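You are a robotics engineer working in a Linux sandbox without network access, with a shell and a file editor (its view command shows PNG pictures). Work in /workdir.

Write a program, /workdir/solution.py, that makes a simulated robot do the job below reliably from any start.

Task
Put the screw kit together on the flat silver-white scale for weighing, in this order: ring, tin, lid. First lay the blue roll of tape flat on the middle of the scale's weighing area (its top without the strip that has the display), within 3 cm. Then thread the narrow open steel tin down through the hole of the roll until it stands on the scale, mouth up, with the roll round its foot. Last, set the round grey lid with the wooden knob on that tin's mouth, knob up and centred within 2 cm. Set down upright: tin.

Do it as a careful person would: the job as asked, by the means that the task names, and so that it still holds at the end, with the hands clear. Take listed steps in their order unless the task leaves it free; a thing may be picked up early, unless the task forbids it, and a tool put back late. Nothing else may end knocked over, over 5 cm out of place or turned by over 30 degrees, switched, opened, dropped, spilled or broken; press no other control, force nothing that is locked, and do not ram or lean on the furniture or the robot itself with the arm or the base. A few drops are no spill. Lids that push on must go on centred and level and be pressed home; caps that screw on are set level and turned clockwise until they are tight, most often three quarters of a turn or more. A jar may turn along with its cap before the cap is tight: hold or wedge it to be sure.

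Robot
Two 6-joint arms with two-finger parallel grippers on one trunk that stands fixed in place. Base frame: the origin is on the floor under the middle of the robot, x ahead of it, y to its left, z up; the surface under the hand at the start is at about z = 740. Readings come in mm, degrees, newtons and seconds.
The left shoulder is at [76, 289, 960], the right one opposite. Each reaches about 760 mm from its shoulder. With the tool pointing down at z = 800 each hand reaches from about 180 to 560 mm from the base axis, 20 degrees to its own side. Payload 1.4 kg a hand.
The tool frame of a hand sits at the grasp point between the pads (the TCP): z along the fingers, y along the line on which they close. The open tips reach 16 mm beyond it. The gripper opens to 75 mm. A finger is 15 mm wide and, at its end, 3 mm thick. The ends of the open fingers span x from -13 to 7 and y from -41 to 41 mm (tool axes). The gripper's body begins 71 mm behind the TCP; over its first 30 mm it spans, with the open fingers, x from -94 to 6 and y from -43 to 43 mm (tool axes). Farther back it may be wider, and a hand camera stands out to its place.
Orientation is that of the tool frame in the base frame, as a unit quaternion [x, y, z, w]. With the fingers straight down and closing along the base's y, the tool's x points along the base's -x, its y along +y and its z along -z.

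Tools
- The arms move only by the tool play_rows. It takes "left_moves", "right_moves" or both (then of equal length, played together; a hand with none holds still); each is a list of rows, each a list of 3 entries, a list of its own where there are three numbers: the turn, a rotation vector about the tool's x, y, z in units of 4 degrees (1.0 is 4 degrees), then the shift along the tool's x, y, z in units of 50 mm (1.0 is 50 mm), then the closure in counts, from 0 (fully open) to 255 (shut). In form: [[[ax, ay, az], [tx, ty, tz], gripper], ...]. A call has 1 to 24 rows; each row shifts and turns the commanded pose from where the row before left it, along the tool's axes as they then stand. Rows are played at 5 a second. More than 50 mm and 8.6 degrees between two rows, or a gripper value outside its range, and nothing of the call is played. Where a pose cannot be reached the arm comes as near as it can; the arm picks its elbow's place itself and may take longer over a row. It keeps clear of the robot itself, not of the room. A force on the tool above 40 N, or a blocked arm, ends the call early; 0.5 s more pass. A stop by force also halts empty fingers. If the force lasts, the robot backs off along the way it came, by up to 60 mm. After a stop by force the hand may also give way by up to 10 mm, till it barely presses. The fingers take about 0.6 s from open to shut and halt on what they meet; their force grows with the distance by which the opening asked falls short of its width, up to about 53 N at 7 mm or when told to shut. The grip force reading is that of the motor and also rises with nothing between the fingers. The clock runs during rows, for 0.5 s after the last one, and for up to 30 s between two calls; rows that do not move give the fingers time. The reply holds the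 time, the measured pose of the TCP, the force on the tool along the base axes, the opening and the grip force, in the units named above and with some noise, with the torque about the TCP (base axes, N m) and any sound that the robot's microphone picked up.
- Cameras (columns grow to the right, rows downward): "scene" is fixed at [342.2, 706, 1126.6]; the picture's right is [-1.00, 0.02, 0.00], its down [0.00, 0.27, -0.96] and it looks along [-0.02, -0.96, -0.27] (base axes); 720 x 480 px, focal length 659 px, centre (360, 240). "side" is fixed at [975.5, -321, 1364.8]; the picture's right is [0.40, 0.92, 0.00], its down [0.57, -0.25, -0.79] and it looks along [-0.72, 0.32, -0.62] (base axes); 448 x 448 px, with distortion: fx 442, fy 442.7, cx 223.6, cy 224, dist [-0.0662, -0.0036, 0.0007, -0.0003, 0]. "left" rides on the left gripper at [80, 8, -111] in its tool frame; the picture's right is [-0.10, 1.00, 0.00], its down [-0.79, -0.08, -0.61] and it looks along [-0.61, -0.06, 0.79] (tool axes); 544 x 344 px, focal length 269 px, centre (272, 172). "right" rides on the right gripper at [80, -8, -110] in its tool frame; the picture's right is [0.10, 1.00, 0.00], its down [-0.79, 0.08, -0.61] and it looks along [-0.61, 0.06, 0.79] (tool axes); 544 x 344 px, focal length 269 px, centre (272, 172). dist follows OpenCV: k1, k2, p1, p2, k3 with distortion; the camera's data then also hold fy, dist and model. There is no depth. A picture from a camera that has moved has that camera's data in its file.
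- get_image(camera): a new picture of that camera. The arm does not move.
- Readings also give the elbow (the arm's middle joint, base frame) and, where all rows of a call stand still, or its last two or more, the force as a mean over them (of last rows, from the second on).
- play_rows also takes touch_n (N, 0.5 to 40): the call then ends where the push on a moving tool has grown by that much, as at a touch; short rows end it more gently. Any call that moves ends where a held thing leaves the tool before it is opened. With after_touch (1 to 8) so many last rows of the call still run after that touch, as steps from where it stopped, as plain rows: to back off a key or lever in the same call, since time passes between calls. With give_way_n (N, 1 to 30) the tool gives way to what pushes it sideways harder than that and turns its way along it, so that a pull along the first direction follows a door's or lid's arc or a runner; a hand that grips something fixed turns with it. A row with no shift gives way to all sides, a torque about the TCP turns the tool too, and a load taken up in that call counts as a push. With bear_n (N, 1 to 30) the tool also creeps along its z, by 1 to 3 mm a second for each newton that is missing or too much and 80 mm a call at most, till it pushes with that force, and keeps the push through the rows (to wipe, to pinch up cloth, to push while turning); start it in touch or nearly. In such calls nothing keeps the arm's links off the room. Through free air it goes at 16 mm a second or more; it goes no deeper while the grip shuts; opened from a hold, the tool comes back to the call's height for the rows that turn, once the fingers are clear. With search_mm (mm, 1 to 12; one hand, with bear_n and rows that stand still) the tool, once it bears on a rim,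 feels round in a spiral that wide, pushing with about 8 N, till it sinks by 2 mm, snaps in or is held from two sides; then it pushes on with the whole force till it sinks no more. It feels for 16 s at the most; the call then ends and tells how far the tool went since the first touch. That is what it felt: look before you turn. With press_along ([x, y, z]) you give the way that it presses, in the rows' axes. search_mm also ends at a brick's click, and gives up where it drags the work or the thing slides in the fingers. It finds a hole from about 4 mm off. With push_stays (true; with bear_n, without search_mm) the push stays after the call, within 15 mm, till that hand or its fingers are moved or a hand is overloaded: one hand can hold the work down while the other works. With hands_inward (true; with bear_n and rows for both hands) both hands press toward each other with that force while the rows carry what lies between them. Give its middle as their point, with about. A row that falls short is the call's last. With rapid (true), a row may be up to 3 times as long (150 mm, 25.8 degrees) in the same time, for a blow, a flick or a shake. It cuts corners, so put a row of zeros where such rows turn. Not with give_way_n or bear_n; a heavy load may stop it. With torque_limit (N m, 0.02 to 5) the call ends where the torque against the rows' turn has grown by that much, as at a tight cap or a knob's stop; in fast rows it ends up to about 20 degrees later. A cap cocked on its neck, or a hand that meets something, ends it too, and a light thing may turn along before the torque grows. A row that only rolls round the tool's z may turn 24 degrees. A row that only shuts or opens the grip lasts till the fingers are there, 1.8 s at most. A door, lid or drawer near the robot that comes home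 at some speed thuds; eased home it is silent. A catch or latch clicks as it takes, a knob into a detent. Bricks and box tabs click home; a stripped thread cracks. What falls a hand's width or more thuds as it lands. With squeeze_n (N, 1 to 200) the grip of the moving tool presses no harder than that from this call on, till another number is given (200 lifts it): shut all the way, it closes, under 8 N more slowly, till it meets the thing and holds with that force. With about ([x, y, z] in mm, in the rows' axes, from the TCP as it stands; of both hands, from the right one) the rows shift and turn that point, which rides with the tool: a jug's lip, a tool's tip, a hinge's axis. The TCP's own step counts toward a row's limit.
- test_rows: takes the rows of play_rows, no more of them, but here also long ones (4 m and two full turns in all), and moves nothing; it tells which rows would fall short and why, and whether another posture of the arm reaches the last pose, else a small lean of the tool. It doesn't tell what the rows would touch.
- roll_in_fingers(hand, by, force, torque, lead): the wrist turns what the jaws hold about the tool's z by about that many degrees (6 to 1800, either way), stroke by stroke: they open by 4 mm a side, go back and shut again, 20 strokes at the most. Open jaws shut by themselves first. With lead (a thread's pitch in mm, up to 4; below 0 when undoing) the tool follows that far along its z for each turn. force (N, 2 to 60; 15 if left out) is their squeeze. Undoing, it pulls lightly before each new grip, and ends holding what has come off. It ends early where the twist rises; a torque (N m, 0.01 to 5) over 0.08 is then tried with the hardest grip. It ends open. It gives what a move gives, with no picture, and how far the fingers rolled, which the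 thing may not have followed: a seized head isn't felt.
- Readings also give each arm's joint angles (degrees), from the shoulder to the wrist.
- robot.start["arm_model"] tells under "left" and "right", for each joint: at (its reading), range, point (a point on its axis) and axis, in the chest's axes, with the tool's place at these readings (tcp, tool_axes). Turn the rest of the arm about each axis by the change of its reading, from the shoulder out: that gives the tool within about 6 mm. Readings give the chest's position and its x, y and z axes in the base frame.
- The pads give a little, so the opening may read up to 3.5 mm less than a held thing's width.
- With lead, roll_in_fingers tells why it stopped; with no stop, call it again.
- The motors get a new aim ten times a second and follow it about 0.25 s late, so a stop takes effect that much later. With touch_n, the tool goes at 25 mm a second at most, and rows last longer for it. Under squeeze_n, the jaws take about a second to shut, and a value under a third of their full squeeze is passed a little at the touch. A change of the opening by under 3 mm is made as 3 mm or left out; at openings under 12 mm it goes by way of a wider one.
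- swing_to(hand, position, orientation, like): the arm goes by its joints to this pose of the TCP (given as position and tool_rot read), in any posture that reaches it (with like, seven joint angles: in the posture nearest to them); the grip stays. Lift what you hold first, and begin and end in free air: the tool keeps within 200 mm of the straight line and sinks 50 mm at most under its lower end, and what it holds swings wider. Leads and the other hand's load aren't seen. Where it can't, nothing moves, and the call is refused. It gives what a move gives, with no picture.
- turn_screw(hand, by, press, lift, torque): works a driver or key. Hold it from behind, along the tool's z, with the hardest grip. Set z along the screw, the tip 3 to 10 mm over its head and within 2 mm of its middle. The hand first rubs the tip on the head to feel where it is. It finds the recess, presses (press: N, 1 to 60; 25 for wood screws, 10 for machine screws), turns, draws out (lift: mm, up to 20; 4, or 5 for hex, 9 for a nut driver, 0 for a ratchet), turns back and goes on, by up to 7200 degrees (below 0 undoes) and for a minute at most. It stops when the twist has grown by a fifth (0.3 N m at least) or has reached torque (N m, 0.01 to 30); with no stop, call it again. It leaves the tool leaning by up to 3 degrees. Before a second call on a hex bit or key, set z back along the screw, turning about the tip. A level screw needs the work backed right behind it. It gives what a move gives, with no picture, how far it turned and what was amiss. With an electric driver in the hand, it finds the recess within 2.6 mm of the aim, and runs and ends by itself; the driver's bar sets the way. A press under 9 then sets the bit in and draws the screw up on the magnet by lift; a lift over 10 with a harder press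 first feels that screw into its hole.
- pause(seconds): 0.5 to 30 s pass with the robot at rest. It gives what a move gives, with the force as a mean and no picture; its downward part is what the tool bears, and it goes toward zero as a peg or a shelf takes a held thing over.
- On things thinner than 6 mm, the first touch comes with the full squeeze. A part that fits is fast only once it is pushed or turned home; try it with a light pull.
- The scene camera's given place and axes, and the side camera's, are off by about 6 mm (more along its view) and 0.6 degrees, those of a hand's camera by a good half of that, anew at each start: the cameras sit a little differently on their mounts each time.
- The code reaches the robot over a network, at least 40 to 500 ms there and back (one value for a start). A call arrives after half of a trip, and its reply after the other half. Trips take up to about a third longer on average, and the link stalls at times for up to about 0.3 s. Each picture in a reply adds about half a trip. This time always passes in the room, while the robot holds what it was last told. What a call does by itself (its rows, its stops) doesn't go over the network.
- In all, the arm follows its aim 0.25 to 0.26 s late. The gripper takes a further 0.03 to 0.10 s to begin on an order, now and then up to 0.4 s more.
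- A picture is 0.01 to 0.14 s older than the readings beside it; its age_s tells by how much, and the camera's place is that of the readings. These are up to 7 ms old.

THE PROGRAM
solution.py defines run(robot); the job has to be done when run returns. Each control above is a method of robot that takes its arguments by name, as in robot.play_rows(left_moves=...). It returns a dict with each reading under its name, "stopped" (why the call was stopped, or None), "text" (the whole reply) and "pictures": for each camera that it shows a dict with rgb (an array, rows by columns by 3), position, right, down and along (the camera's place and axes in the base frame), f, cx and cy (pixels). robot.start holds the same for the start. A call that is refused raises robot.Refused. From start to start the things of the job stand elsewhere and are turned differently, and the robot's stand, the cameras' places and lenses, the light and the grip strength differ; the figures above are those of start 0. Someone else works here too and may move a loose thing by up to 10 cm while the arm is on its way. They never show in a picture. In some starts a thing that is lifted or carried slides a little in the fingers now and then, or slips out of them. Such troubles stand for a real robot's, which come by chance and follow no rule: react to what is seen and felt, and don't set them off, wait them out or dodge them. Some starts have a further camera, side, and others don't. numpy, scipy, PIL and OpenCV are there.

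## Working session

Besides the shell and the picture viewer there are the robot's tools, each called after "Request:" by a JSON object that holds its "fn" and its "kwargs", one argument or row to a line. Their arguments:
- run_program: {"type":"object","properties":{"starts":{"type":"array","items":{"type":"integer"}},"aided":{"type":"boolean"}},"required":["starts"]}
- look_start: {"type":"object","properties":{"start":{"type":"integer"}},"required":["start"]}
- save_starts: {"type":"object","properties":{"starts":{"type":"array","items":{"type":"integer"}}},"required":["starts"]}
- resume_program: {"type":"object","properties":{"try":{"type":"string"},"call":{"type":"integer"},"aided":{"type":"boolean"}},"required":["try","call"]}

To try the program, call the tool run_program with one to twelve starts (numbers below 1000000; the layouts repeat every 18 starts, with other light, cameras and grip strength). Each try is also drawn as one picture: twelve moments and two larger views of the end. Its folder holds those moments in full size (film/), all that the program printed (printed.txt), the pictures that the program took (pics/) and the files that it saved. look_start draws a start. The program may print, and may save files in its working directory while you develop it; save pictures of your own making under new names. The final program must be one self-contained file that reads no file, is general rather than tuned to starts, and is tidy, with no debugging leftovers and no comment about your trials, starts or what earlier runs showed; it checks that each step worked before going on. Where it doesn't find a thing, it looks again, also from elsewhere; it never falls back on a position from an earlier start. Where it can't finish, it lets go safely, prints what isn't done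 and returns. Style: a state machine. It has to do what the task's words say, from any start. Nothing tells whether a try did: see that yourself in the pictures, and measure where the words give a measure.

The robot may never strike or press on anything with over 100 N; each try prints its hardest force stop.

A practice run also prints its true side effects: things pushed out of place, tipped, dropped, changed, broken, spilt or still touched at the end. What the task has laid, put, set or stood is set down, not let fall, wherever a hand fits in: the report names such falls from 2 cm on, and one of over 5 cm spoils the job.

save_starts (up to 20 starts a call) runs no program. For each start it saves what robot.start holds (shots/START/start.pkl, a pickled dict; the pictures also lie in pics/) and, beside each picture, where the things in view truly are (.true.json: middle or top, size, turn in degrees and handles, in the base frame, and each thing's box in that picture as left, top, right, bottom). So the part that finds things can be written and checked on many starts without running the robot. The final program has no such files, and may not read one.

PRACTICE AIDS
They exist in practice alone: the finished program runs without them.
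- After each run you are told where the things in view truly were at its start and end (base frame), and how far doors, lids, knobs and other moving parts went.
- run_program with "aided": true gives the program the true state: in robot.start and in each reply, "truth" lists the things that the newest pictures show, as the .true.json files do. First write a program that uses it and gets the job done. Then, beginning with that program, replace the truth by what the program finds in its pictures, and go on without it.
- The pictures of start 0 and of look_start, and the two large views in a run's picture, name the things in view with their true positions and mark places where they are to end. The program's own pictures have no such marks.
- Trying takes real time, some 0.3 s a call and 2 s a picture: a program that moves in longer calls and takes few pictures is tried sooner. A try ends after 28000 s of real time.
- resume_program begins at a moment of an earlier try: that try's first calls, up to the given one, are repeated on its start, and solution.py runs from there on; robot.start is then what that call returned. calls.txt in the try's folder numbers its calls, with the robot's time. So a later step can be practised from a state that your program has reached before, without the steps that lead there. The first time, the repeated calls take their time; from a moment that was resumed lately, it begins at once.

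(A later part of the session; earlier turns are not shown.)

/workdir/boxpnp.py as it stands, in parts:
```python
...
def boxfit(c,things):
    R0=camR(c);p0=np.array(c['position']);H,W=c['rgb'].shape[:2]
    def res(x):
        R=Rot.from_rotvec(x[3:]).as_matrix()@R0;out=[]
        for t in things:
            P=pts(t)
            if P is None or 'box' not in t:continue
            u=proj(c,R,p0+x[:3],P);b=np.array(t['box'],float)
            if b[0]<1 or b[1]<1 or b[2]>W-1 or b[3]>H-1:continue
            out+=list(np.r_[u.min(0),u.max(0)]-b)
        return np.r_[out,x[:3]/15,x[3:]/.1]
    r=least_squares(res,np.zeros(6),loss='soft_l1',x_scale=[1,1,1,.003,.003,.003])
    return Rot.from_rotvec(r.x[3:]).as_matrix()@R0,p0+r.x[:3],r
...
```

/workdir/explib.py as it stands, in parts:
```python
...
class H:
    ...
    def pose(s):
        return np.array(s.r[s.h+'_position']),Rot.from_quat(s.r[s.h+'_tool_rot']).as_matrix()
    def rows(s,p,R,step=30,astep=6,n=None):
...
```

```bash
mkdir -p /workdir/src; cd /workdir/src; cat > a_geometry.py <<'E'
import cv2
import numpy as np
from scipy.spatial.transform import Rotation

TABLE_Z = 740.0
UP = np.array([0.0, 0.0, 1.0])


# ---------------------------------------------------------------- geometry

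def unit(v):
    v = np.asarray(v, float)
    return v / np.maximum(np.linalg.norm(v, axis=-1, keepdims=True), 1e-9)


def turn(rotvec):
    return Rotation.from_rotvec(rotvec).as_matrix()


def turn_of(matrix):
    return Rotation.from_matrix(matrix).as_rotvec()


def yaw(degrees):
    return turn(UP * np.radians(degrees))


def heading(degrees):
    return yaw(degrees)[:, 0]


def azimuth(v):
    return float(np.degrees(np.arctan2(v[1], v[0])))


def flat(v):
    return float(np.hypot(v[0], v[1]))


class Pose:
    """A rigid frame: axes in the columns of R, origin p (mm)."""

    def __init__(self, p=(0, 0, 0), R=None):
        self.p = np.array(p, float)
        self.R = np.eye(3) if R is None else np.array(R, float)

    def __mul__(self, other):
        return Pose(self.out(other.p), self.R @ other.R)

    def inverse(self):
        return Pose(-self.p @ self.R, self.R.T)

    def out(self, points):
        return np.asarray(points, float) @ self.R.T + self.p

    def into(self, points):
        return (np.asarray(points, float) - self.p) @ self.R

    def moved(self, shift, rotvec=(0, 0, 0)):
        return Pose(self.p + shift, turn(rotvec) @ self.R)

    def minus(self, other):
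        return np.r_[self.p - other.p, turn_of(self.R @ other.R.T)]

    def toward(self, other, part):
        step = other.minus(self) * part
        return self.moved(step[:3], step[3:])

    def tilt(self):
        return float(np.degrees(np.arccos(np.clip(self.R[2, 2], -1, 1))))


def spread(mm, degrees):
    """Covariance of a pose from its standard deviations along and about the base axes."""
    return np.diag(np.r_[np.ones(3) * mm, np.ones(3) * np.radians(degrees)] ** 2)


def carried_over(cov, lever):
    """The covariance of a pose, told for a point that lies a lever away from its origin."""
    J = np.eye(6)
    J[:3, 3:] = np.cross(np.eye(3), lever).T
    return J @ cov @ J.T


class Estimate:
    """A pose that is being fitted, with what was believed of it before."""

    def __init__(self, pose, cov, shape=None):
        self.prior, self.prior_cov = pose, cov
        self.pose, self.cov = pose, cov
        self.shape = shape

    def copy(self):
        other = Estimate(self.prior, self.prior_cov, self.shape)
        other.pose, other.cov = self.pose, self.cov
        return other
E
cat > b_shapes.py <<'E'


# ---------------------------------------------------------------- shapes
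# An outline is a list of (kind, points, tangents, outward) in the thing's own frame, whose origin is
# the middle of its foot. The kind tells what the picture shows on the inner side of the edge.

def circle(kind, r, h, count, centre=(0, 0), inside=True):
    a = np.arange(count) * 2 * np.pi / count
    out = np.c_[np.cos(a), np.sin(a), 0 * a]
    return kind, out * r + [*centre, h], np.cross(UP, out), out if inside else -out


def revolved(kind, profile, eye, count):
    """The silhouette of a convex solid of revolution; profile is (radius, height) from the foot up."""
    profile = np.array(profile, float)
    slopes = unit(np.diff(profile, axis=0))
    normals = np.vstack([[0, -1], np.c_[slopes[:, 1], -slopes[:, 0]], [0, 1]])
    parts = []
    for (r, h), below, above in zip(profile, normals, normals[1:]):
        _, points, tangents, out = circle(kind, r, h, count)
        n1, n2 = out * below[0] + UP * below[1], out * above[0] + UP * above[1]
        edge = ((eye - points) * n1).sum(1) * ((eye - points) * n2).sum(1) < 0
        parts.append((kind, points[edge], tangents[edge], (n1 + n2)[edge]))
    spacing = 2 * np.pi * profile[:, 0].max() / count
    for start, end, (nr, nh) in zip(profile, profile[1:], normals[1:]):
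        cosine = (start[0] - nh * (eye[2] - start[1]) / nr) / max(flat(eye), 1e-6)
        n = max(1, int(np.linalg.norm(end - start) / spacing))
        if abs(cosine) < 1:
            line = start + np.outer((np.arange(n) + 0.5) / n, end - start)
            for sign in (-1, 1):
                out = heading(azimuth(eye) + sign * np.degrees(np.arccos(cosine)))
                along = unit(out * (end[0] - start[0]) + UP * (end[1] - start[1]))
                parts.append((kind, line @ [out, UP], np.tile(along, (n, 1)),
                              np.tile(out * nr + UP * nh, (n, 1))))
    return parts


def segment(kind, start, end, outward, count):
    start, end = np.array(start, float), np.array(end, float)
    points = start + np.outer((np.arange(count) + 0.5) / count, end - start)
    return kind, points, np.tile(unit(end - start), (count, 1)), np.tile(np.array(outward, float), (count, 1))


def rectangle(kind, centre, half, h, corner, spacing):
    parts = []
    for out in np.array([[1, 0, 0], [-1, 0, 0], [0, 1, 0], [0, -1, 0]], float):
        along = np.cross(UP, out)
        middle = np.r_[centre, h] + out * np.r_[half, 0]
        reach = abs(along[:2] @ half) - corner
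        parts.append(segment(kind, middle - along * reach, middle + along * reach, out, int(2 * reach / spacing)))
    return parts


class Roll:
    name = "roll of tape"
    radius, core, hole, height = 55.5, 41.0, 38.0, 24.5
    tubes = [(hole, radius, 0, height)]
    key_kinds = ("blue",)

    def outline(self, eye):
        parts = revolved("blue", [(self.radius, 0), (self.radius, self.height)], eye, 72)
        end = self.height if eye[2] > self.height / 2 else 0
        if not -4 < eye[2] < self.height + 4:
            parts.append(circle("blue", self.core, end, 54, inside=False))
        return parts


class Tin:
    name = "tin"
    radius, mouth, height = 34.0, 32.5, 90.0
    tubes = [(0, radius, 0, height)]
    key_kinds = ("dark",)

    def outline(self, eye):
        parts = revolved("any", [(self.radius, 0), (self.radius, self.height)], eye, 54)
        if eye[2] > self.height + 12:
            parts = [(kind, *(a[points[:, 2] < self.height] for a in (points, *rest)))
                     for kind, points, *rest in parts]
            parts.append(circle("dark", self.mouth, self.height, 60))
        return parts


class Lid:
    name = "lid"
    radius, height, knob_z = 45.5, 44.0, 39.0
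    body = [(45.5, 0), (45.5, 12), (41, 19), (25, 24), (6, 26)]
    knob = [(8, 35), (10.5, 37.5), (10.5, 41), (7, 44)]
    tubes = [(0, radius, 0, 14), (0, 30, 0, 22), (0, 10, 35, 43)]
    key_kinds = ("wood",)

    def outline(self, eye):
        return revolved("any", self.body, eye, 60) + revolved("wood", self.knob, eye, 30)


class Scale:
    """Its x axis points from the display to the weighing area."""
    name = "scale"
    half, height = np.array([110.0, 85.0]), 18.0
    pan = np.array([18.0, 0.0, height])
    button, button_radius = (-86.0, -55.0), 9.5
    display, display_half = (-86.0, 0.0), np.array([14.0, 31.0])
    tubes = []
    key_kinds = ("any",)

    def outline(self, eye):
        return (rectangle("any", (0, 0), self.half, self.height, 20, 6)
                + rectangle("any", self.display, self.display_half, self.height, 2, 6)
                + [circle("any", self.button_radius, self.height + 1.5, 12, self.button)])


ROLL, TIN, LID, SCALE = Roll(), Tin(), Lid(), Scale()


def hidden_by(thing, eye, points):
    """Which of these points (base frame) the thing hides from the eye."""
    eye, points = thing.pose.into(eye), thing.pose.into(points)
    ray = points - eye
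    ray[np.abs(ray[:, 2]) < 1e-6, 2] = 1e-6
    last = 1 - 1.0 / np.linalg.norm(ray, axis=1)
    hidden = np.zeros(len(points), bool)
    for inner, outer, low, high in thing.shape.tubes:
        ends = np.sort((np.array([[low + 0.3], [high - 0.3]]) - eye[2]) / ray[:, 2], axis=0)
        t0, t1 = np.maximum(ends[0], 0), np.minimum(ends[1], last)
        nearest = np.clip(-(ray[:, :2] @ eye[:2]) / np.maximum((ray[:, :2] ** 2).sum(1), 1e-9), t0, t1)
        r0, r1, least = (np.linalg.norm(eye[:2] + t[:, None] * ray[:, :2], axis=1) for t in (t0, t1, nearest))
        hidden |= (t0 < t1) & (least < outer - 0.3) & (np.maximum(r0, r1) > inner)
    return hidden
E
cat > c_vision.py <<'E'


# ---------------------------------------------------------------- pictures and fitting

def picture_pose(picture):
    axes = np.array([picture["right"], picture["down"], picture["along"]], float).T
    return Pose(picture["position"], Rotation.from_matrix(axes).as_matrix())


class View:
    """One picture with its lens, the estimate of its camera and the parts that the robot covers."""

    def __init__(self, name, picture, camera):
        self.name, self.camera = name, camera
        rgb = np.asarray(picture["rgb"], np.float32)[:, :, :3]
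        self.rgb = cv2.GaussianBlur(rgb, (0, 0), 0.7)
        self.focal = np.array([picture["f"], picture.get("fy", picture["f"])], float)
        self.centre = np.array([picture["cx"], picture["cy"]], float) - 0.5
        self.dist = np.array(picture.get("dist", np.zeros(5)), float)
        self.covered = np.zeros(rgb.shape[:2], np.uint8)

    def pixels(self, local):
        """Pixels of points in the camera's frame; far outside the picture if they are behind it."""
        xy = np.clip(local[..., :2] / np.maximum(local[..., 2:], 1.0), -2, 2)
        xy = np.where(local[..., 2:] > 1.0, xy, 2.0)
        if self.dist.any():
            k1, k2, p1, p2, k3 = self.dist
            x, y = xy[..., 0], xy[..., 1]
            r2 = x * x + y * y
            s = np.minimum(r2, 1.2)
            gain = 1 + s * (k1 + s * (k2 + s * k3))
            xy = np.stack([x * gain + 2 * p1 * x * y + p2 * (r2 + 2 * x * x),
                           y * gain + p1 * (r2 + 2 * y * y) + 2 * p2 * x * y], -1)
        return xy * self.focal + self.centre

    def project(self, points):
        return self.pixels(self.camera.pose.into(points))

    def shows(self, pixels, margin=3):
        height, width = self.covered.shape
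        u, v = np.round(pixels[..., 0]).astype(int), np.round(pixels[..., 1]).astype(int)
        inside = (u >= margin) & (v >= margin) & (u < width - margin) & (v < height - margin)
        return inside & (self.covered[np.clip(v, 0, height - 1), np.clip(u, 0, width - 1)] == 0)

    def colours(self, pixels):
        pixels = pixels.astype(np.float32)
        return cv2.remap(self.rgb, pixels[..., 0], pixels[..., 1], cv2.INTER_LINEAR,
                         borderMode=cv2.BORDER_REPLICATE)

    def with_camera(self, camera):
        other = View.__new__(View)
        other.__dict__.update(self.__dict__, camera=camera)
        return other


def ramp(value, low, high):
    return np.clip((value - low) / (high - low), 0, 1)


def likeness(kind, rgb):
    """How much a colour is of this kind, from 0 to 1."""
    r, g, b = rgb[..., 0], rgb[..., 1], rgb[..., 2]
    if kind == "blue":
        return ramp((b - 0.5 * (r + g)) / (b + 25), 0.14, 0.28)
    if kind == "wood":
        return ramp((r - b) / (r + 25), 0.10, 0.22)
    if kind == "dark":
        return 1 - ramp(rgb.mean(-1), 65, 115)
    return np.ones_like(r)


def edge_strength(kind, step):
    """How strongly a change of colour, taken outward, looks like an edge of this kind."""
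    if kind == "any":
        return np.linalg.norm(step, axis=-1) / np.sqrt(3)
    weights = {"blue": (0.75, 0.15, -0.6), "wood": (-0.8, 0.0, 0.8), "dark": (0.33, 0.33, 0.33)}
    return step @ np.array(weights[kind], np.float32)


class Match:
    """The edges found in a view within reach (pixels) of where a thing's outline is expected."""

    def __init__(self, view, thing, reach, others=()):
        self.view, self.thing = view, thing
        eye = view.camera.pose.p
        parts = [part for part in thing.shape.outline(thing.pose.into(eye)) if len(part[1])]
        kinds = np.concatenate([[part[0]] * len(part[1]) for part in parts])
        points, tangents, outward = (np.vstack([part[i] for part in parts]) for i in (1, 2, 3))
        self.total = len(points)
        world = thing.pose.out(points)
        at = view.project(world)
        along = view.project(thing.pose.out(points + 0.2 * tangents)) - at
        normals = unit(along)[:, ::-1] * [1, -1]
        normals *= np.sign(((view.project(thing.pose.out(points + 0.2 * outward)) - at) * normals).sum(1))[:, None]
        keep = view.shows(at)
        for other in (thing, *others):
            keep &= ~hidden_by(other, eye, world)
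        self.kinds, self.points, self.normals, at = kinds[keep], points[keep], normals[keep], at[keep]
        self.share = np.minimum(1.0, np.linalg.norm(along[keep], axis=1) / 0.2 * 4.5 / 3.0)
        self.found, self.weight = at, np.zeros(len(at))
        if len(at):
            self.search(at, reach)

    def search(self, at, reach):
        offsets = np.arange(-reach - 3.0, reach + 3.01, 0.5)
        line = at[:, None] + offsets[:, None] * self.normals[:, None]
        side = self.normals[:, None, ::-1] * [1, -1]
        profile = sum(self.view.colours(line + k * side) for k in (-1, 0, 1)) / 3
        step, inner, offsets = profile[:, 7:-3] - profile[:, 3:-7], profile[:, :-10], offsets[5:-5]
        strength = np.zeros(step.shape[:2])
        for kind in set(self.kinds):
            rows = self.kinds == kind
            strength[rows] = np.maximum(edge_strength(kind, step[rows]), 0) * likeness(kind, inner[rows])
        strength *= self.view.shows(line[:, 5:-5], 1)
        before, here, after = strength[:, :-2], strength[:, 1:-1], strength[:, 2:]
        merit = (here >= before) * (here > after) * np.sqrt(here) * np.exp(-0.7 * (offsets[1:-1] / reach) ** 2)
        rows, best = np.arange(len(at)), merit.argmax(1)
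        before, here, after = before[rows, best], here[rows, best], after[rows, best]
        fine = 0.25 * np.clip((before - after) / np.minimum(before - 2 * here + after, -1e-6), -2, 2)
        self.found = at + (offsets[1:-1][best] + fine)[:, None] * self.normals
        self.weight = ramp(here, 3, 14) * (merit[rows, best] > 0)

    def errors(self):
        return ((self.view.project(self.thing.pose.out(self.points)) - self.found) * self.normals).sum(1)

    def gradients(self):
        """How the errors change with the pose of the thing and with that of the camera."""
        camera, world = self.view.camera.pose, self.thing.pose.out(self.points)
        local = camera.into(world)
        depth = np.maximum(local[:, 2:], 1.0)
        n = self.normals * self.view.focal
        g = np.c_[n / depth, -(n * local[:, :2]).sum(1, keepdims=True) / depth ** 2] @ camera.R.T
        return np.c_[g, np.cross(world - self.thing.pose.p, g)], -np.c_[g, np.cross(world - camera.p, g)]

    def seen(self):
        """The part of the outline that nothing is known to hide."""
        return len(self.points) / self.total

    def quality(self):
        """The part of the unhidden outline that lies on edges, for the worse of all kinds and the telling ones."""
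        good = self.weight * np.exp(-0.5 * (self.errors() / 1.0) ** 2)
        key = np.isin(self.kinds, self.thing.shape.key_kinds)
        if len(good) < 12:
            return 0.0
        return float(min(good.mean(), good[key].mean() if key.sum() >= 6 else 1.0))


def solve(matches, tolerance, rounds=3):
    """Moves things and cameras so that the matched edges and the priors agree."""
    unknown = list({id(e): e for m in matches for e in (m.thing, m.view.camera)}.values())
    place = {id(e): np.arange(6 * i, 6 * i + 6) for i, e in enumerate(unknown)}
    for _ in range(rounds):
        H, g = np.zeros((6 * len(unknown),) * 2), np.zeros(6 * len(unknown))
        for e in unknown:
            i, info = place[id(e)], np.linalg.inv(e.prior_cov)
            H[np.ix_(i, i)] += info
            g[i] += info @ e.pose.minus(e.prior)
        for m in matches:
            if len(m.points):
                errors, J = m.errors(), np.hstack(m.gradients())
                w = m.weight * m.share / (1 + (errors / tolerance) ** 2) ** 2 / max(tolerance, 1.2) ** 2
                i = np.r_[place[id(m.thing)], place[id(m.view.camera)]]
                H[np.ix_(i, i)] += (J.T * w) @ J
                g[i] += J.T @ (w * errors)
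        cov = np.linalg.inv(H)
        step = -cov @ g
        for e in unknown:
            i = place[id(e)]
            e.pose, e.cov = e.pose.moved(step[i[:3]], step[i[3:]]), cov[np.ix_(i, i)]


def fit(pairs, reaches, others=()):
    """Fits (view, thing) pairs together, with ever shorter reach."""
    matches = []
    for reach in reaches:
        matches = [Match(view, thing, reach, [o for o in others if o.shape is not thing.shape])
                   for view, thing in pairs]
        solve(matches, 0.6 + 0.3 * reach)
    return matches
E
cd ..; cat > dev.py <<'E'
import glob,json,pickle,sys
for _f in sorted(glob.glob('/workdir/src/[a-y]_*.py')): exec(compile(open(_f).read(),_f,'exec'),globals())
np.set_printoptions(precision=1,suppress=True,linewidth=220)
def load(s): return pickle.load(open(f'/workdir/shots/{s}/start.pkl','rb'))
NAMES={'masking tape':ROLL,'screw tin':TIN,'lid':LID,'bench scale':SCALE}
def truth_things(lst):
    out={}
    for t in lst:
        if t['name'] in NAMES:
            sh=NAMES[t['name']]
            out[sh]=Pose([*t['centre'][:2],t['foot_top_z'][0]],yaw(t['yaw']+90) if sh is SCALE else None)
    return out
def start_truth(s):
    l=[]
    for f in glob.glob(f'/workdir/shots/{s}/pics/*.true.json'): l+=json.load(open(f))['things']
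    return truth_things(l)
def draw(view,matches,k=2,flip=False):
    im=cv2.resize(view.rgb[:,:,::-1].astype(np.uint8),None,fx=k,fy=k,interpolation=cv2.INTER_CUBIC)
    cov=cv2.resize(view.covered,None,fx=k,fy=k,interpolation=cv2.INTER_NEAREST)
    cs,_=cv2.findContours((cov>0).astype(np.uint8),cv2.RETR_LIST,cv2.CHAIN_APPROX_NONE);cv2.drawContours(im,cs,-1,(255,0,255),1)
    for m in matches:
        if m.view.name!=view.name or not len(m.points):continue
        u=m.view.project(m.thing.pose.out(m.points));g=m.weight*np.exp(-.5*m.errors()**2)
        for p,gg in zip(u,g):
            cv2.circle(im,tuple(np.round(((p+.5)*k-.5)*8).astype(int)),8,(0,255,0) if gg>.5 else (0,0,255),-1,cv2.LINE_AA,3)
    return im[::-1,::-1].copy() if flip else im
def grid(ims,n):
    h=max(i.shape[0] for i in ims);w=max(i.shape[1] for i in ims)
    ims=[cv2.copyMakeBorder(i,0,h-i.shape[0],0,w-i.shape[1],0) for i in ims]
    while len(ims)%n: ims.append(np.zeros_like(ims[0]))
    return np.vstack([np.hstack(ims[i:i+n]) for i in range(0,len(ims),n)])
E
cat > t1.py <<'E'
from dev import *
import boxpnp
ims=[]
for s in (0,4):
    d=load(s);T=start_truth(s)
    things=[Estimate(p,spread(.3,.05),sh) for sh,p in T.items()]
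    for cam in ('scene','left'):
        c=d['pictures'][cam]
        R,p,r=boxpnp.boxfit(c,[t for t in json.load(open(f'shots/{s}/pics/000_{cam}.true.json'))['things'] if t['name'] in NAMES])
        e=Estimate(picture_pose(c),spread(15,4));e.pose=Pose(p,R)
        v=View(cam,c,e)
        ms=fit([(v,t) for t in things],(8,5,3,2,2),things)
        print(s,cam,e.pose.minus(e.prior)*[1,1,1,57.3,57.3,57.3],[(m.thing.shape.name,round(m.quality(),2)) for m in ms])
        im=draw(v,ms,3 if cam=='left' else 2)
        ims.append(im[:600,:1000] if cam=='left' else im[400:1000,:1000])
cv2.imwrite('v/a.png',grid(ims,2))
E
python3 t1.py
```

```text
0 scene [-4.9  0.6  6.   0.6 -0.1  0.3] [('roll of tape', 0.93), ('tin', 0.9), ('lid', 0.71), ('scale', 0.79)]
0 left [ 5.   9.3  5.9  0.6  2.3 -0.3] [('roll of tape', 0.97), ('tin', 0.78), ('lid', 0.65), ('scale', 0.41)]
4 scene [-8.7 -7.8 -3.8  0.  -0.3 -0.3] [('roll of tape', 0.98), ('tin', 0.94), ('lid', 0.75), ('scale', 0.8)]
4 left [-10.2  -5.3  -9.5  -0.7  -3.6  -0.1] [('roll of tape', 0.96), ('tin', 0.81), ('lid', 0.63), ('scale', 0.57)]
```

View /workdir/v/a.png

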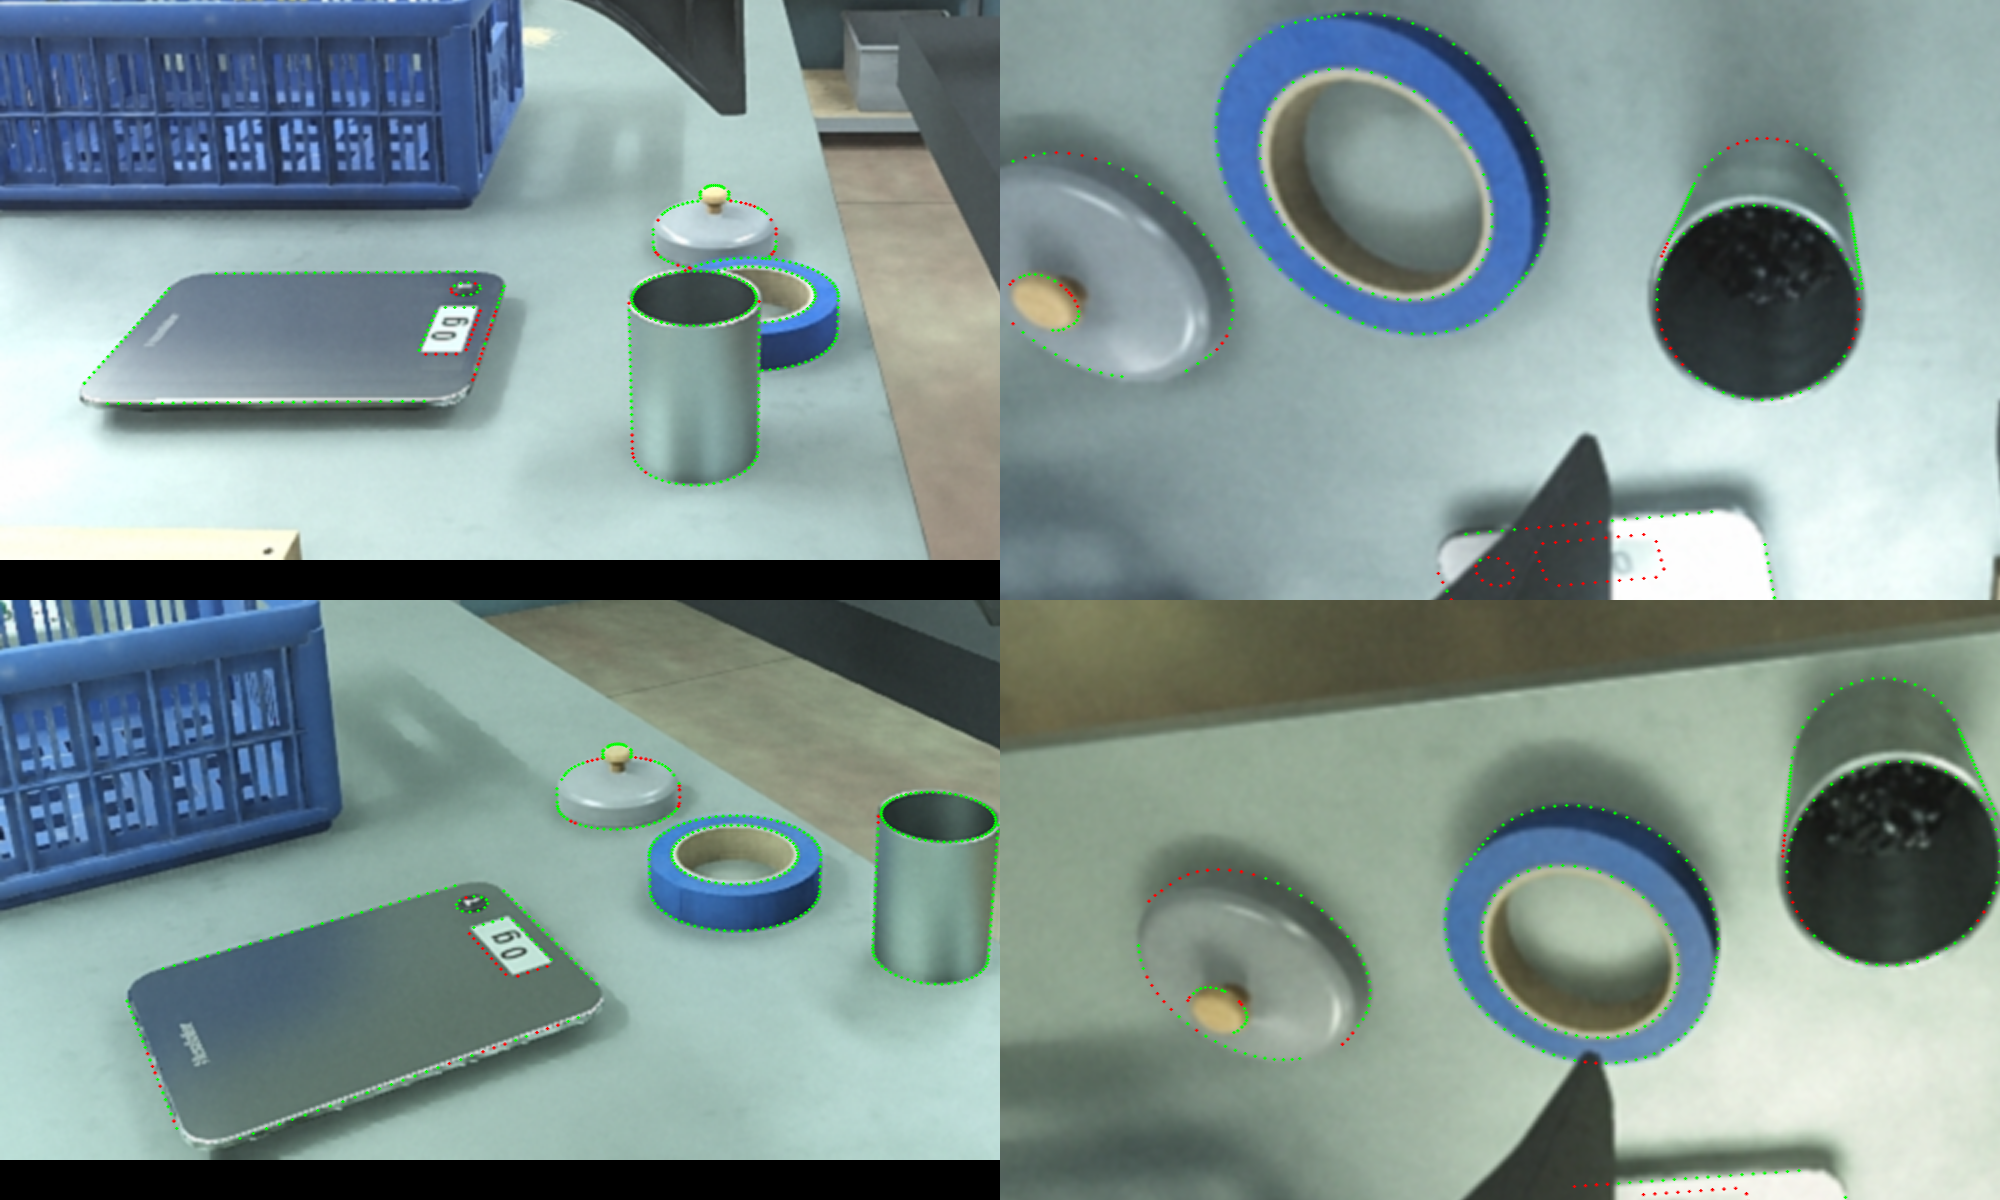

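```bash
cd /workdir; cat > t2.py <<'E'
from dev import *
from scipy.optimize import least_squares
# finger silhouettes against the table: sub-pixel edge rows
def mount(d,h):
    T=Pose(d[h+'_position'],Rotation.from_quat(d[h+'_tool_rot']).as_matrix())
    return T.inverse()*picture_pose(d['pictures'][h])
ims=[]
for h,s in (('left',4),('right',7)):
    d=load(s);im=d['pictures'][h]['rgb'][110:344,60:480,::-1]
    im=(255*(im/255.)**.6).astype(np.uint8)
    im=cv2.resize(im,None,fx=3,fy=3,interpolation=cv2.INTER_CUBIC)
    for x in range(60,480,20): cv2.putText(im,str(x),((x-60)*3,12),0,.4,(0,0,255));cv2.line(im,((x-60)*3,12),((x-60)*3,20),(0,0,255))
    for y in range(120,344,20): cv2.putText(im,str(y),(0,(y-110)*3),0,.4,(0,0,255))
    ims.append(im)
cv2.imwrite('v/a.png',np.vstack(ims))
# mean silhouettes back-projected
for h in('left','right'):
    M=[mount(load(s),h) for s in range(18)]
    print(h,np.mean([m.p for m in M],0),np.round(Rotation.from_matrix([m.R for m in M]).mean().as_matrix(),4).tolist())
E
python3 t2.py
```

```text
left [  80.5    8.  -111.3] [[-0.0974, -0.7873, -0.6089], [0.9952, -0.0768, -0.0598], [0.0003, -0.6118, 0.791]]
right [  80.4   -7.9 -109.9] [[0.0975, -0.787, -0.6092], [0.9952, 0.0773, 0.0594], [0.0003, -0.6121, 0.7908]]
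```

View /workdir/v/a.png

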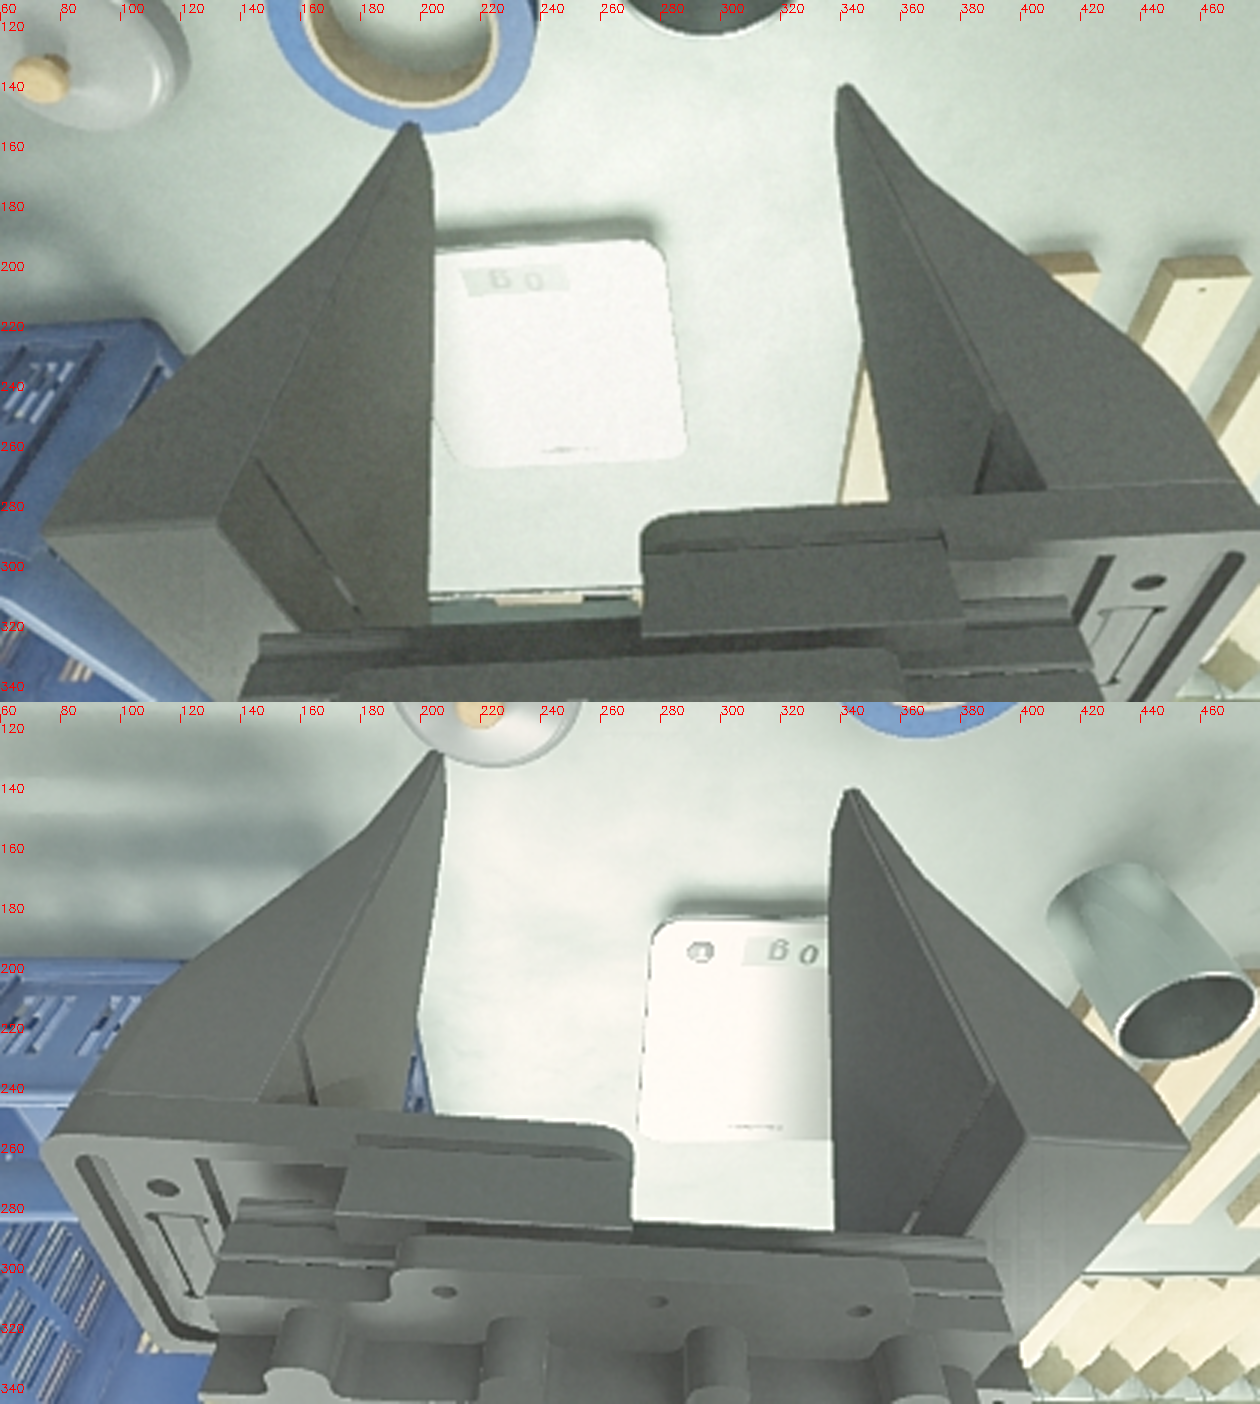

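```bash
cd /workdir; cat > t3.py <<'E'
from dev import *
import matplotlib
E
python3 -c "import matplotlib" 2>&1; cat > t3.py <<'E'
from dev import *
def mount(d,h):
    T=Pose(d[h+'_position'],Rotation.from_quat(d[h+'_tool_rot']).as_matrix())
    return T.inverse()*picture_pose(d['pictures'][h])
inner={z:[] for z in (15,14,12,10,5,0,-10,-20,-30,-40,-50)};outer={z:[] for z in (15,14,12,10,5,0,-5,-10,-15,-20,-30,-40,-45,-50,-55,-60)}
tips=[]
for h in('left','right'):
  for s in range(18):
    d=load(s);M=mount(d,h);rgb=d['pictures'][h]['rgb'].astype(float);L=cv2.GaussianBlur(rgb.mean(2),(0,0),.7)
    m=((L<100)&(np.abs(rgb[...,2]-rgb[...,0])<22)).astype(np.uint8)
    m=cv2.morphologyEx(m,cv2.MORPH_OPEN,np.ones((3,3)))
    n,lab=cv2.connectedComponents(m);m=lab==lab[335,272]
    for sg,cols in((-1,slice(150,250)),(1,slice(300,400))):
        rows=np.where(m[:,cols].any(1))[0];v0=rows[0]
        if not 115<v0<170: continue
        u0=int(np.where(m[v0,cols])[0].mean()+cols.start)
        I=[];O=[];u=u0
        for v in range(v0,v0+115):
            r=np.where(m[v])[0];u=r[np.argmin(abs(r-u))];a=b=u
            while a>0 and m[v,a-1]:a-=1
            while b<543 and m[v,b+1]:b+=1
            ui,uo=(b+.5,a-.5) if sg<0 else (a-.5,b+.5)
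            u=int(ui-3 if sg<0 else ui+3)
            r=M.R@[(ui-271.5)/269,(v-171.5)/269,1];I.append(M.p+r*(sg*37.5-M.p[1])/r[1])
            r=M.R@[(uo-271.5)/269,(v-171.5)/269,1];O.append(M.p+r*(7-M.p[0])/r[0])
        I=np.array(I);O=np.array(O)
        r=M.R@[(u0-271.5)/269,(v0-.5-171.5)/269,1];tips.append((M.p+r*(16-M.p[2])/r[2])*[1,sg,1])
        for z in outer: outer[z].append(np.interp(-z,-O[:,2],O[:,1]*sg))
        inner.setdefault('I',[]).append((sg*(1 if h=='left' else -1),I))
print('tip',np.median(tips,0),np.std(tips,0))
for z in outer: print(z,np.median(outer[z]).round(1),end=' | ')
print()
for sg in(-1,1):
    A=np.median([I for g,I in inner['I'] if g==sg],0);print(sg,A[[0,2,4,8,12,16,20,30,40,50,60,70,80,90,100]][:,[0,2]].round(1).tolist())
E
python3 t3.py
```

```text
Traceback (most recent call last):
  File "<string>", line 1, in <module>
    import matplotlib
ModuleNotFoundError: No module named 'matplotlib'
tip [ 5.  39.8 16. ] [3.8 4.  0. ]
15 39.7 | 14 39.7 | 12 39.9 | 10 40.0 | 5 40.7 | 0 41.9 | -5 42.4 | -10 43.6 | -15 44.4 | -20 46.8 | -30 51.1 | -40 54.6 | -45 56.6 | -50 58.7 | -55 59.6 | -60 60.2 | 
-1 [[6.7, 12.2], [5.1, 12.8], [3.8, 13.3], [1.1, 13.1], [-2.4, 15.7], [-3.9, 13.5], [-5.3, 11.0], [-9.1, 6.9], [-13.8, 2.5], [-16.4, -1.5], [-18.8, -6.3], [-23.1, -10.4], [-24.9, -14.6], [-28.2, -20.1], [-31.3, -24.6]]
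1 [[7.1, 12.0], [3.9, 14.9], [2.4, 14.8], [-0.4, 14.7], [-2.9, 15.4], [-5.2, 14.1], [-7.3, 14.2], [-11.8, 9.5], [-15.4, 4.6], [-19.0, 0.0], [-22.6, -2.4], [-25.1, -8.3], [-27.7, -13.6], [-30.9, -17.4], [-32.6, -23.7]]
```

```bash
cd /workdir; python3 - <<'E'
import re
p='src/b_shapes.py';s=open(p).read()
s=s.replace('''ROLL, TIN, LID, SCALE = Roll()''','''class Fingers:
    """Both fingers at some opening, in the tool's frame, as the hand's own camera sees them."""
    name = "fingers"
    back_z, back_x = (14.0, 8.0, -2.0, -12.0, -24.0), (-4.5, -11.0, -18.0, -25.0, -32.0)
    side_z, side_y = (15.0, 0.0, -15.0, -30.0, -45.0), (2.2, 4.4, 7.0, 13.6, 19.0)
    tip = (6.0, 1.2, 16.0)
    tubes = []
    key_kinds = ("dark",)

    def __init__(self, width):
        self.half = width / 2

    def outline(self, eye):
        parts = []
        for s in (-1, 1):
            back = [(x, s * self.half, z) for x, z in zip(self.back_x, self.back_z)]
            side = [(7.0, s * (self.half + y), z) for y, z in zip(self.side_y, self.side_z)]
            parts += [segment("dark", a, b, (-1, 0, 1), 6) for a, b in zip(back, back[1:])]
            parts += [segment("dark", a, b, (0, s, 0), 8) for a, b in zip(side, side[1:])]
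            tip = np.array([self.tip[0], s * (self.half + self.tip[1]), self.tip[2]])
            parts.append(segment("dark", tip - [0, 0.3, 0], tip + [0, 0.3, 0], (1, 0, 1), 3))
        return parts

    def hulls(self):
        """Corners of the convex pieces that make up the fingers and the gripper's body."""
        pieces = []
        sections = [(16, -6, 2.5), (-15, -27, 7), (-45, -52, 19), (-60, -70, 23), (-73, -94, 24)]
        for s in (-1, 1):
            rings = [[(x, s * (self.half + y), z) for x in (7, back) for y in (0, thick)]
                     for z, back, thick in sections]
            pieces += [a + b for a, b in zip(rings, rings[1:])]
        pieces.append([(x, y, z) for x in (7, -94) for y in (-45, 45) for z in (-66, -101)])
        return np.array(pieces, float)


ROLL, TIN, LID, SCALE = Roll()''')
open(p,'w').write(s)
p='src/c_vision.py';s=open(p).read()
s=s.replace("self.covered = np.zeros(rgb.shape[:2], np.uint8)","self.robot_depth = np.full(rgb.shape[:2], 1e6, np.float32)")
s=s.replace('''    def shows(self, pixels, margin=3):
        height, width = self.covered.shape''','''    def cover(self, local, margin):
        """Notes that the robot fills the hull of these points, given in the camera's frame."""
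        local = local[local[:, 2] > 15]
        if len(local) >= 3:
            depth = float(local[:, 2].mean())
            hull = cv2.convexHull(np.round(self.pixels(local)).astype(np.int32))
            mask = cv2.fillConvexPoly(np.zeros(self.robot_depth.shape, np.uint8), hull, 1)
            cv2.polylines(mask, [hull], True, 1, int(3 + 2 * margin * self.focal[0] / depth))
            self.robot_depth[(mask > 0) & (self.robot_depth > depth)] = depth

    def shows(self, pixels, depth, margin=3):
        height, width = self.robot_depth.shape''')
s=s.replace("(self.covered[np.clip(v, 0, height - 1), np.clip(u, 0, width - 1)] == 0)","(self.robot_depth[np.clip(v, 0, height - 1), np.clip(u, 0, width - 1)] > depth + 20)")
s=s.replace("        keep = view.shows(at)\n","        depth = view.camera.pose.into(world)[:, 2]\n        keep = view.shows(at, depth)\n")
s=s.replace("self.search(at, reach)","self.search(at, depth[keep], reach)").replace("def search(self, at, reach)","def search(self, at, depth, reach)")
s=s.replace("self.view.shows(line[:, 5:-5], 1)","self.view.shows(line[:, 5:-5], depth[:, None], 1)")
s=s.replace("        self.total = len(points)\n","        self.total = len(points)\n")
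open(p,'w').write(s)
p='dev.py';s=open(p).read()
s=s.replace("cv2.resize(view.covered,","cv2.resize((view.robot_depth<1e5).astype(np.uint8),")
s+='''
def read_pose(d,h): return Pose(d[h+'_position'],Rotation.from_quat(d[h+'_tool_rot']).as_matrix())
def getp(spec):
    o,a,i=spec;v=np.array(getattr(o,a),float);return v[i] if i is not None else float(v)
def setp(spec,x):
    o,a,i=spec
    if i is None:setattr(o,a,x)
    else: v=np.array(getattr(o,a),float);v[i]=x;setattr(o,a,v)
def allpts(m):
    parts=[p for p in m.thing.shape.outline(m.thing.pose.into(m.view.camera.pose.p)) if len(p[1])]
    return np.vstack([p[1] for p in parts])
def shape_step(groups,specs,damp=.3):
    n=len(specs);HS=np.eye(n)*damp;gS=np.zeros(n)
    for matches in groups:
        unknown=list({id(e):e for m in matches for e in (m.thing,m.view.camera)}.values());N=6*len(unknown)
        place={id(e):np.arange(6*i,6*i+6) for i,e in enumerate(unknown)}
        H=np.zeros((N+n,N+n));g=np.zeros(N+n)
        for e in unknown:
            i=place[id(e)];info=np.linalg.inv(e.prior_cov);H[np.ix_(i,i)]+=info;g[i]+=info@e.pose.minus(e.prior)
        for m in matches:
            if not len(m.points):continue
            P=allpts(m);idx=np.linalg.norm(m.points[:,None]-P[None],axis=2).argmin(1)
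            err=m.errors();Jt,Jc=m.gradients();JS=np.zeros((len(err),n))
            for k,sp in enumerate(specs):
                if not isinstance(m.thing.shape,sp[0]):continue
                x=getp(sp);setp(sp,x+1e-4);P2=allpts(m);setp(sp,x)
                if len(P2)==len(P): JS[:,k]=(((P2-P)[idx]/1e-4@m.thing.pose.R.T)*Jt[:,:3]).sum(1)
            J=np.c_[Jt,Jc,JS];w=m.weight*m.share/(1+(err/1.2)**2)**2/1.44
            i=np.r_[place[id(m.thing)],place[id(m.view.camera)],N+np.arange(n)]
            H[np.ix_(i,i)]+=(J.T*w)@J;g[i]+=J.T@(w*err)
        K=H[N:,:N]@np.linalg.inv(H[:N,:N]);HS+=H[N:,N:]-K@H[:N,N:];gS+=g[N:]-K@g[:N]
    st=np.clip(-np.linalg.solve(HS,gS),-1.5,1.5)
    for sp,x in zip(specs,st):setp(sp,getp(sp)+x)
'''
open(p,'w').write(s)
E
cat > t4.py <<'E'
from dev import *
pairs=[]
for s in range(18):
    d=load(s)
    for h in('left','right'):
        M=read_pose(d,h).inverse()*picture_pose(d['pictures'][h])
        v=View(h,d['pictures'][h],Estimate(M,spread(4,.4)));t=Estimate(Pose(),spread(.01,.001),Fingers(75))
        fit([(v,t)],(20,14,10,6,4,3));pairs.append((v,t))
specs=[(Fingers,'back_x',i) for i in range(5)]+[(Fingers,'side_y',i) for i in range(5)]+[(Fingers,'tip',0)]
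for it in range(8):
    G=[fit([p],(3,)) for p in pairs];shape_step(G,specs)
print(Fingers.back_x,Fingers.side_y,Fingers.tip)
G=[fit([p],(3,2)) for p in pairs]
D=np.array([v.camera.pose.minus(v.camera.prior)*[1,1,1,57.3,57.3,57.3] for v,t in pairs])
print(D[0::2].mean(0),D[1::2].mean(0),D.std(0),np.abs(D).max(0));print(np.round([g[0].quality() for g in G],2).tolist())
print(np.sqrt(np.diag(pairs[0][0].camera.cov)))
ims=[]
for k in (8,15):
    v,t=pairs[k]
    for hl in t.shape.hulls(): v.cover(v.camera.pose.into(hl),1)
    ims.append(draw(v,G[k],2)[220:])
cv2.imwrite('v/a.png',grid(ims,1))
E
python3 t4.py
```

```text
[ -3.8 -10.1 -18.5 -24.7 -32.6] [ 1.1  4.1  6.7 13.1 19.4] [ 3.9  1.2 16. ]
[-0.3  0.5  0.5 -0.   0.   0.1] [ 0.1 -0.1 -2.3  0.  -0.  -0.1] [3.2 2.3 3.7 0.2 0.2 0.1] [5.5 5.7 8.7 0.5 0.5 0.3]
[0.95, 0.82, 0.95, 0.92, 0.91, 0.91, 0.92, 0.91, 0.94, 0.87, 0.96, 0.93, 0.96, 0.95, 0.95, 0.95, 0.95, 0.85, 0.85, 0.92, 0.92, 0.93, 0.9, 0.96, 0.94, 0.88, 0.82, 0.92, 0.94, 0.94, 0.92, 0.83, 0.89, 0.93, 0.74, 0.93]
[0.5 0.9 0.5 0.  0.  0. ]
```

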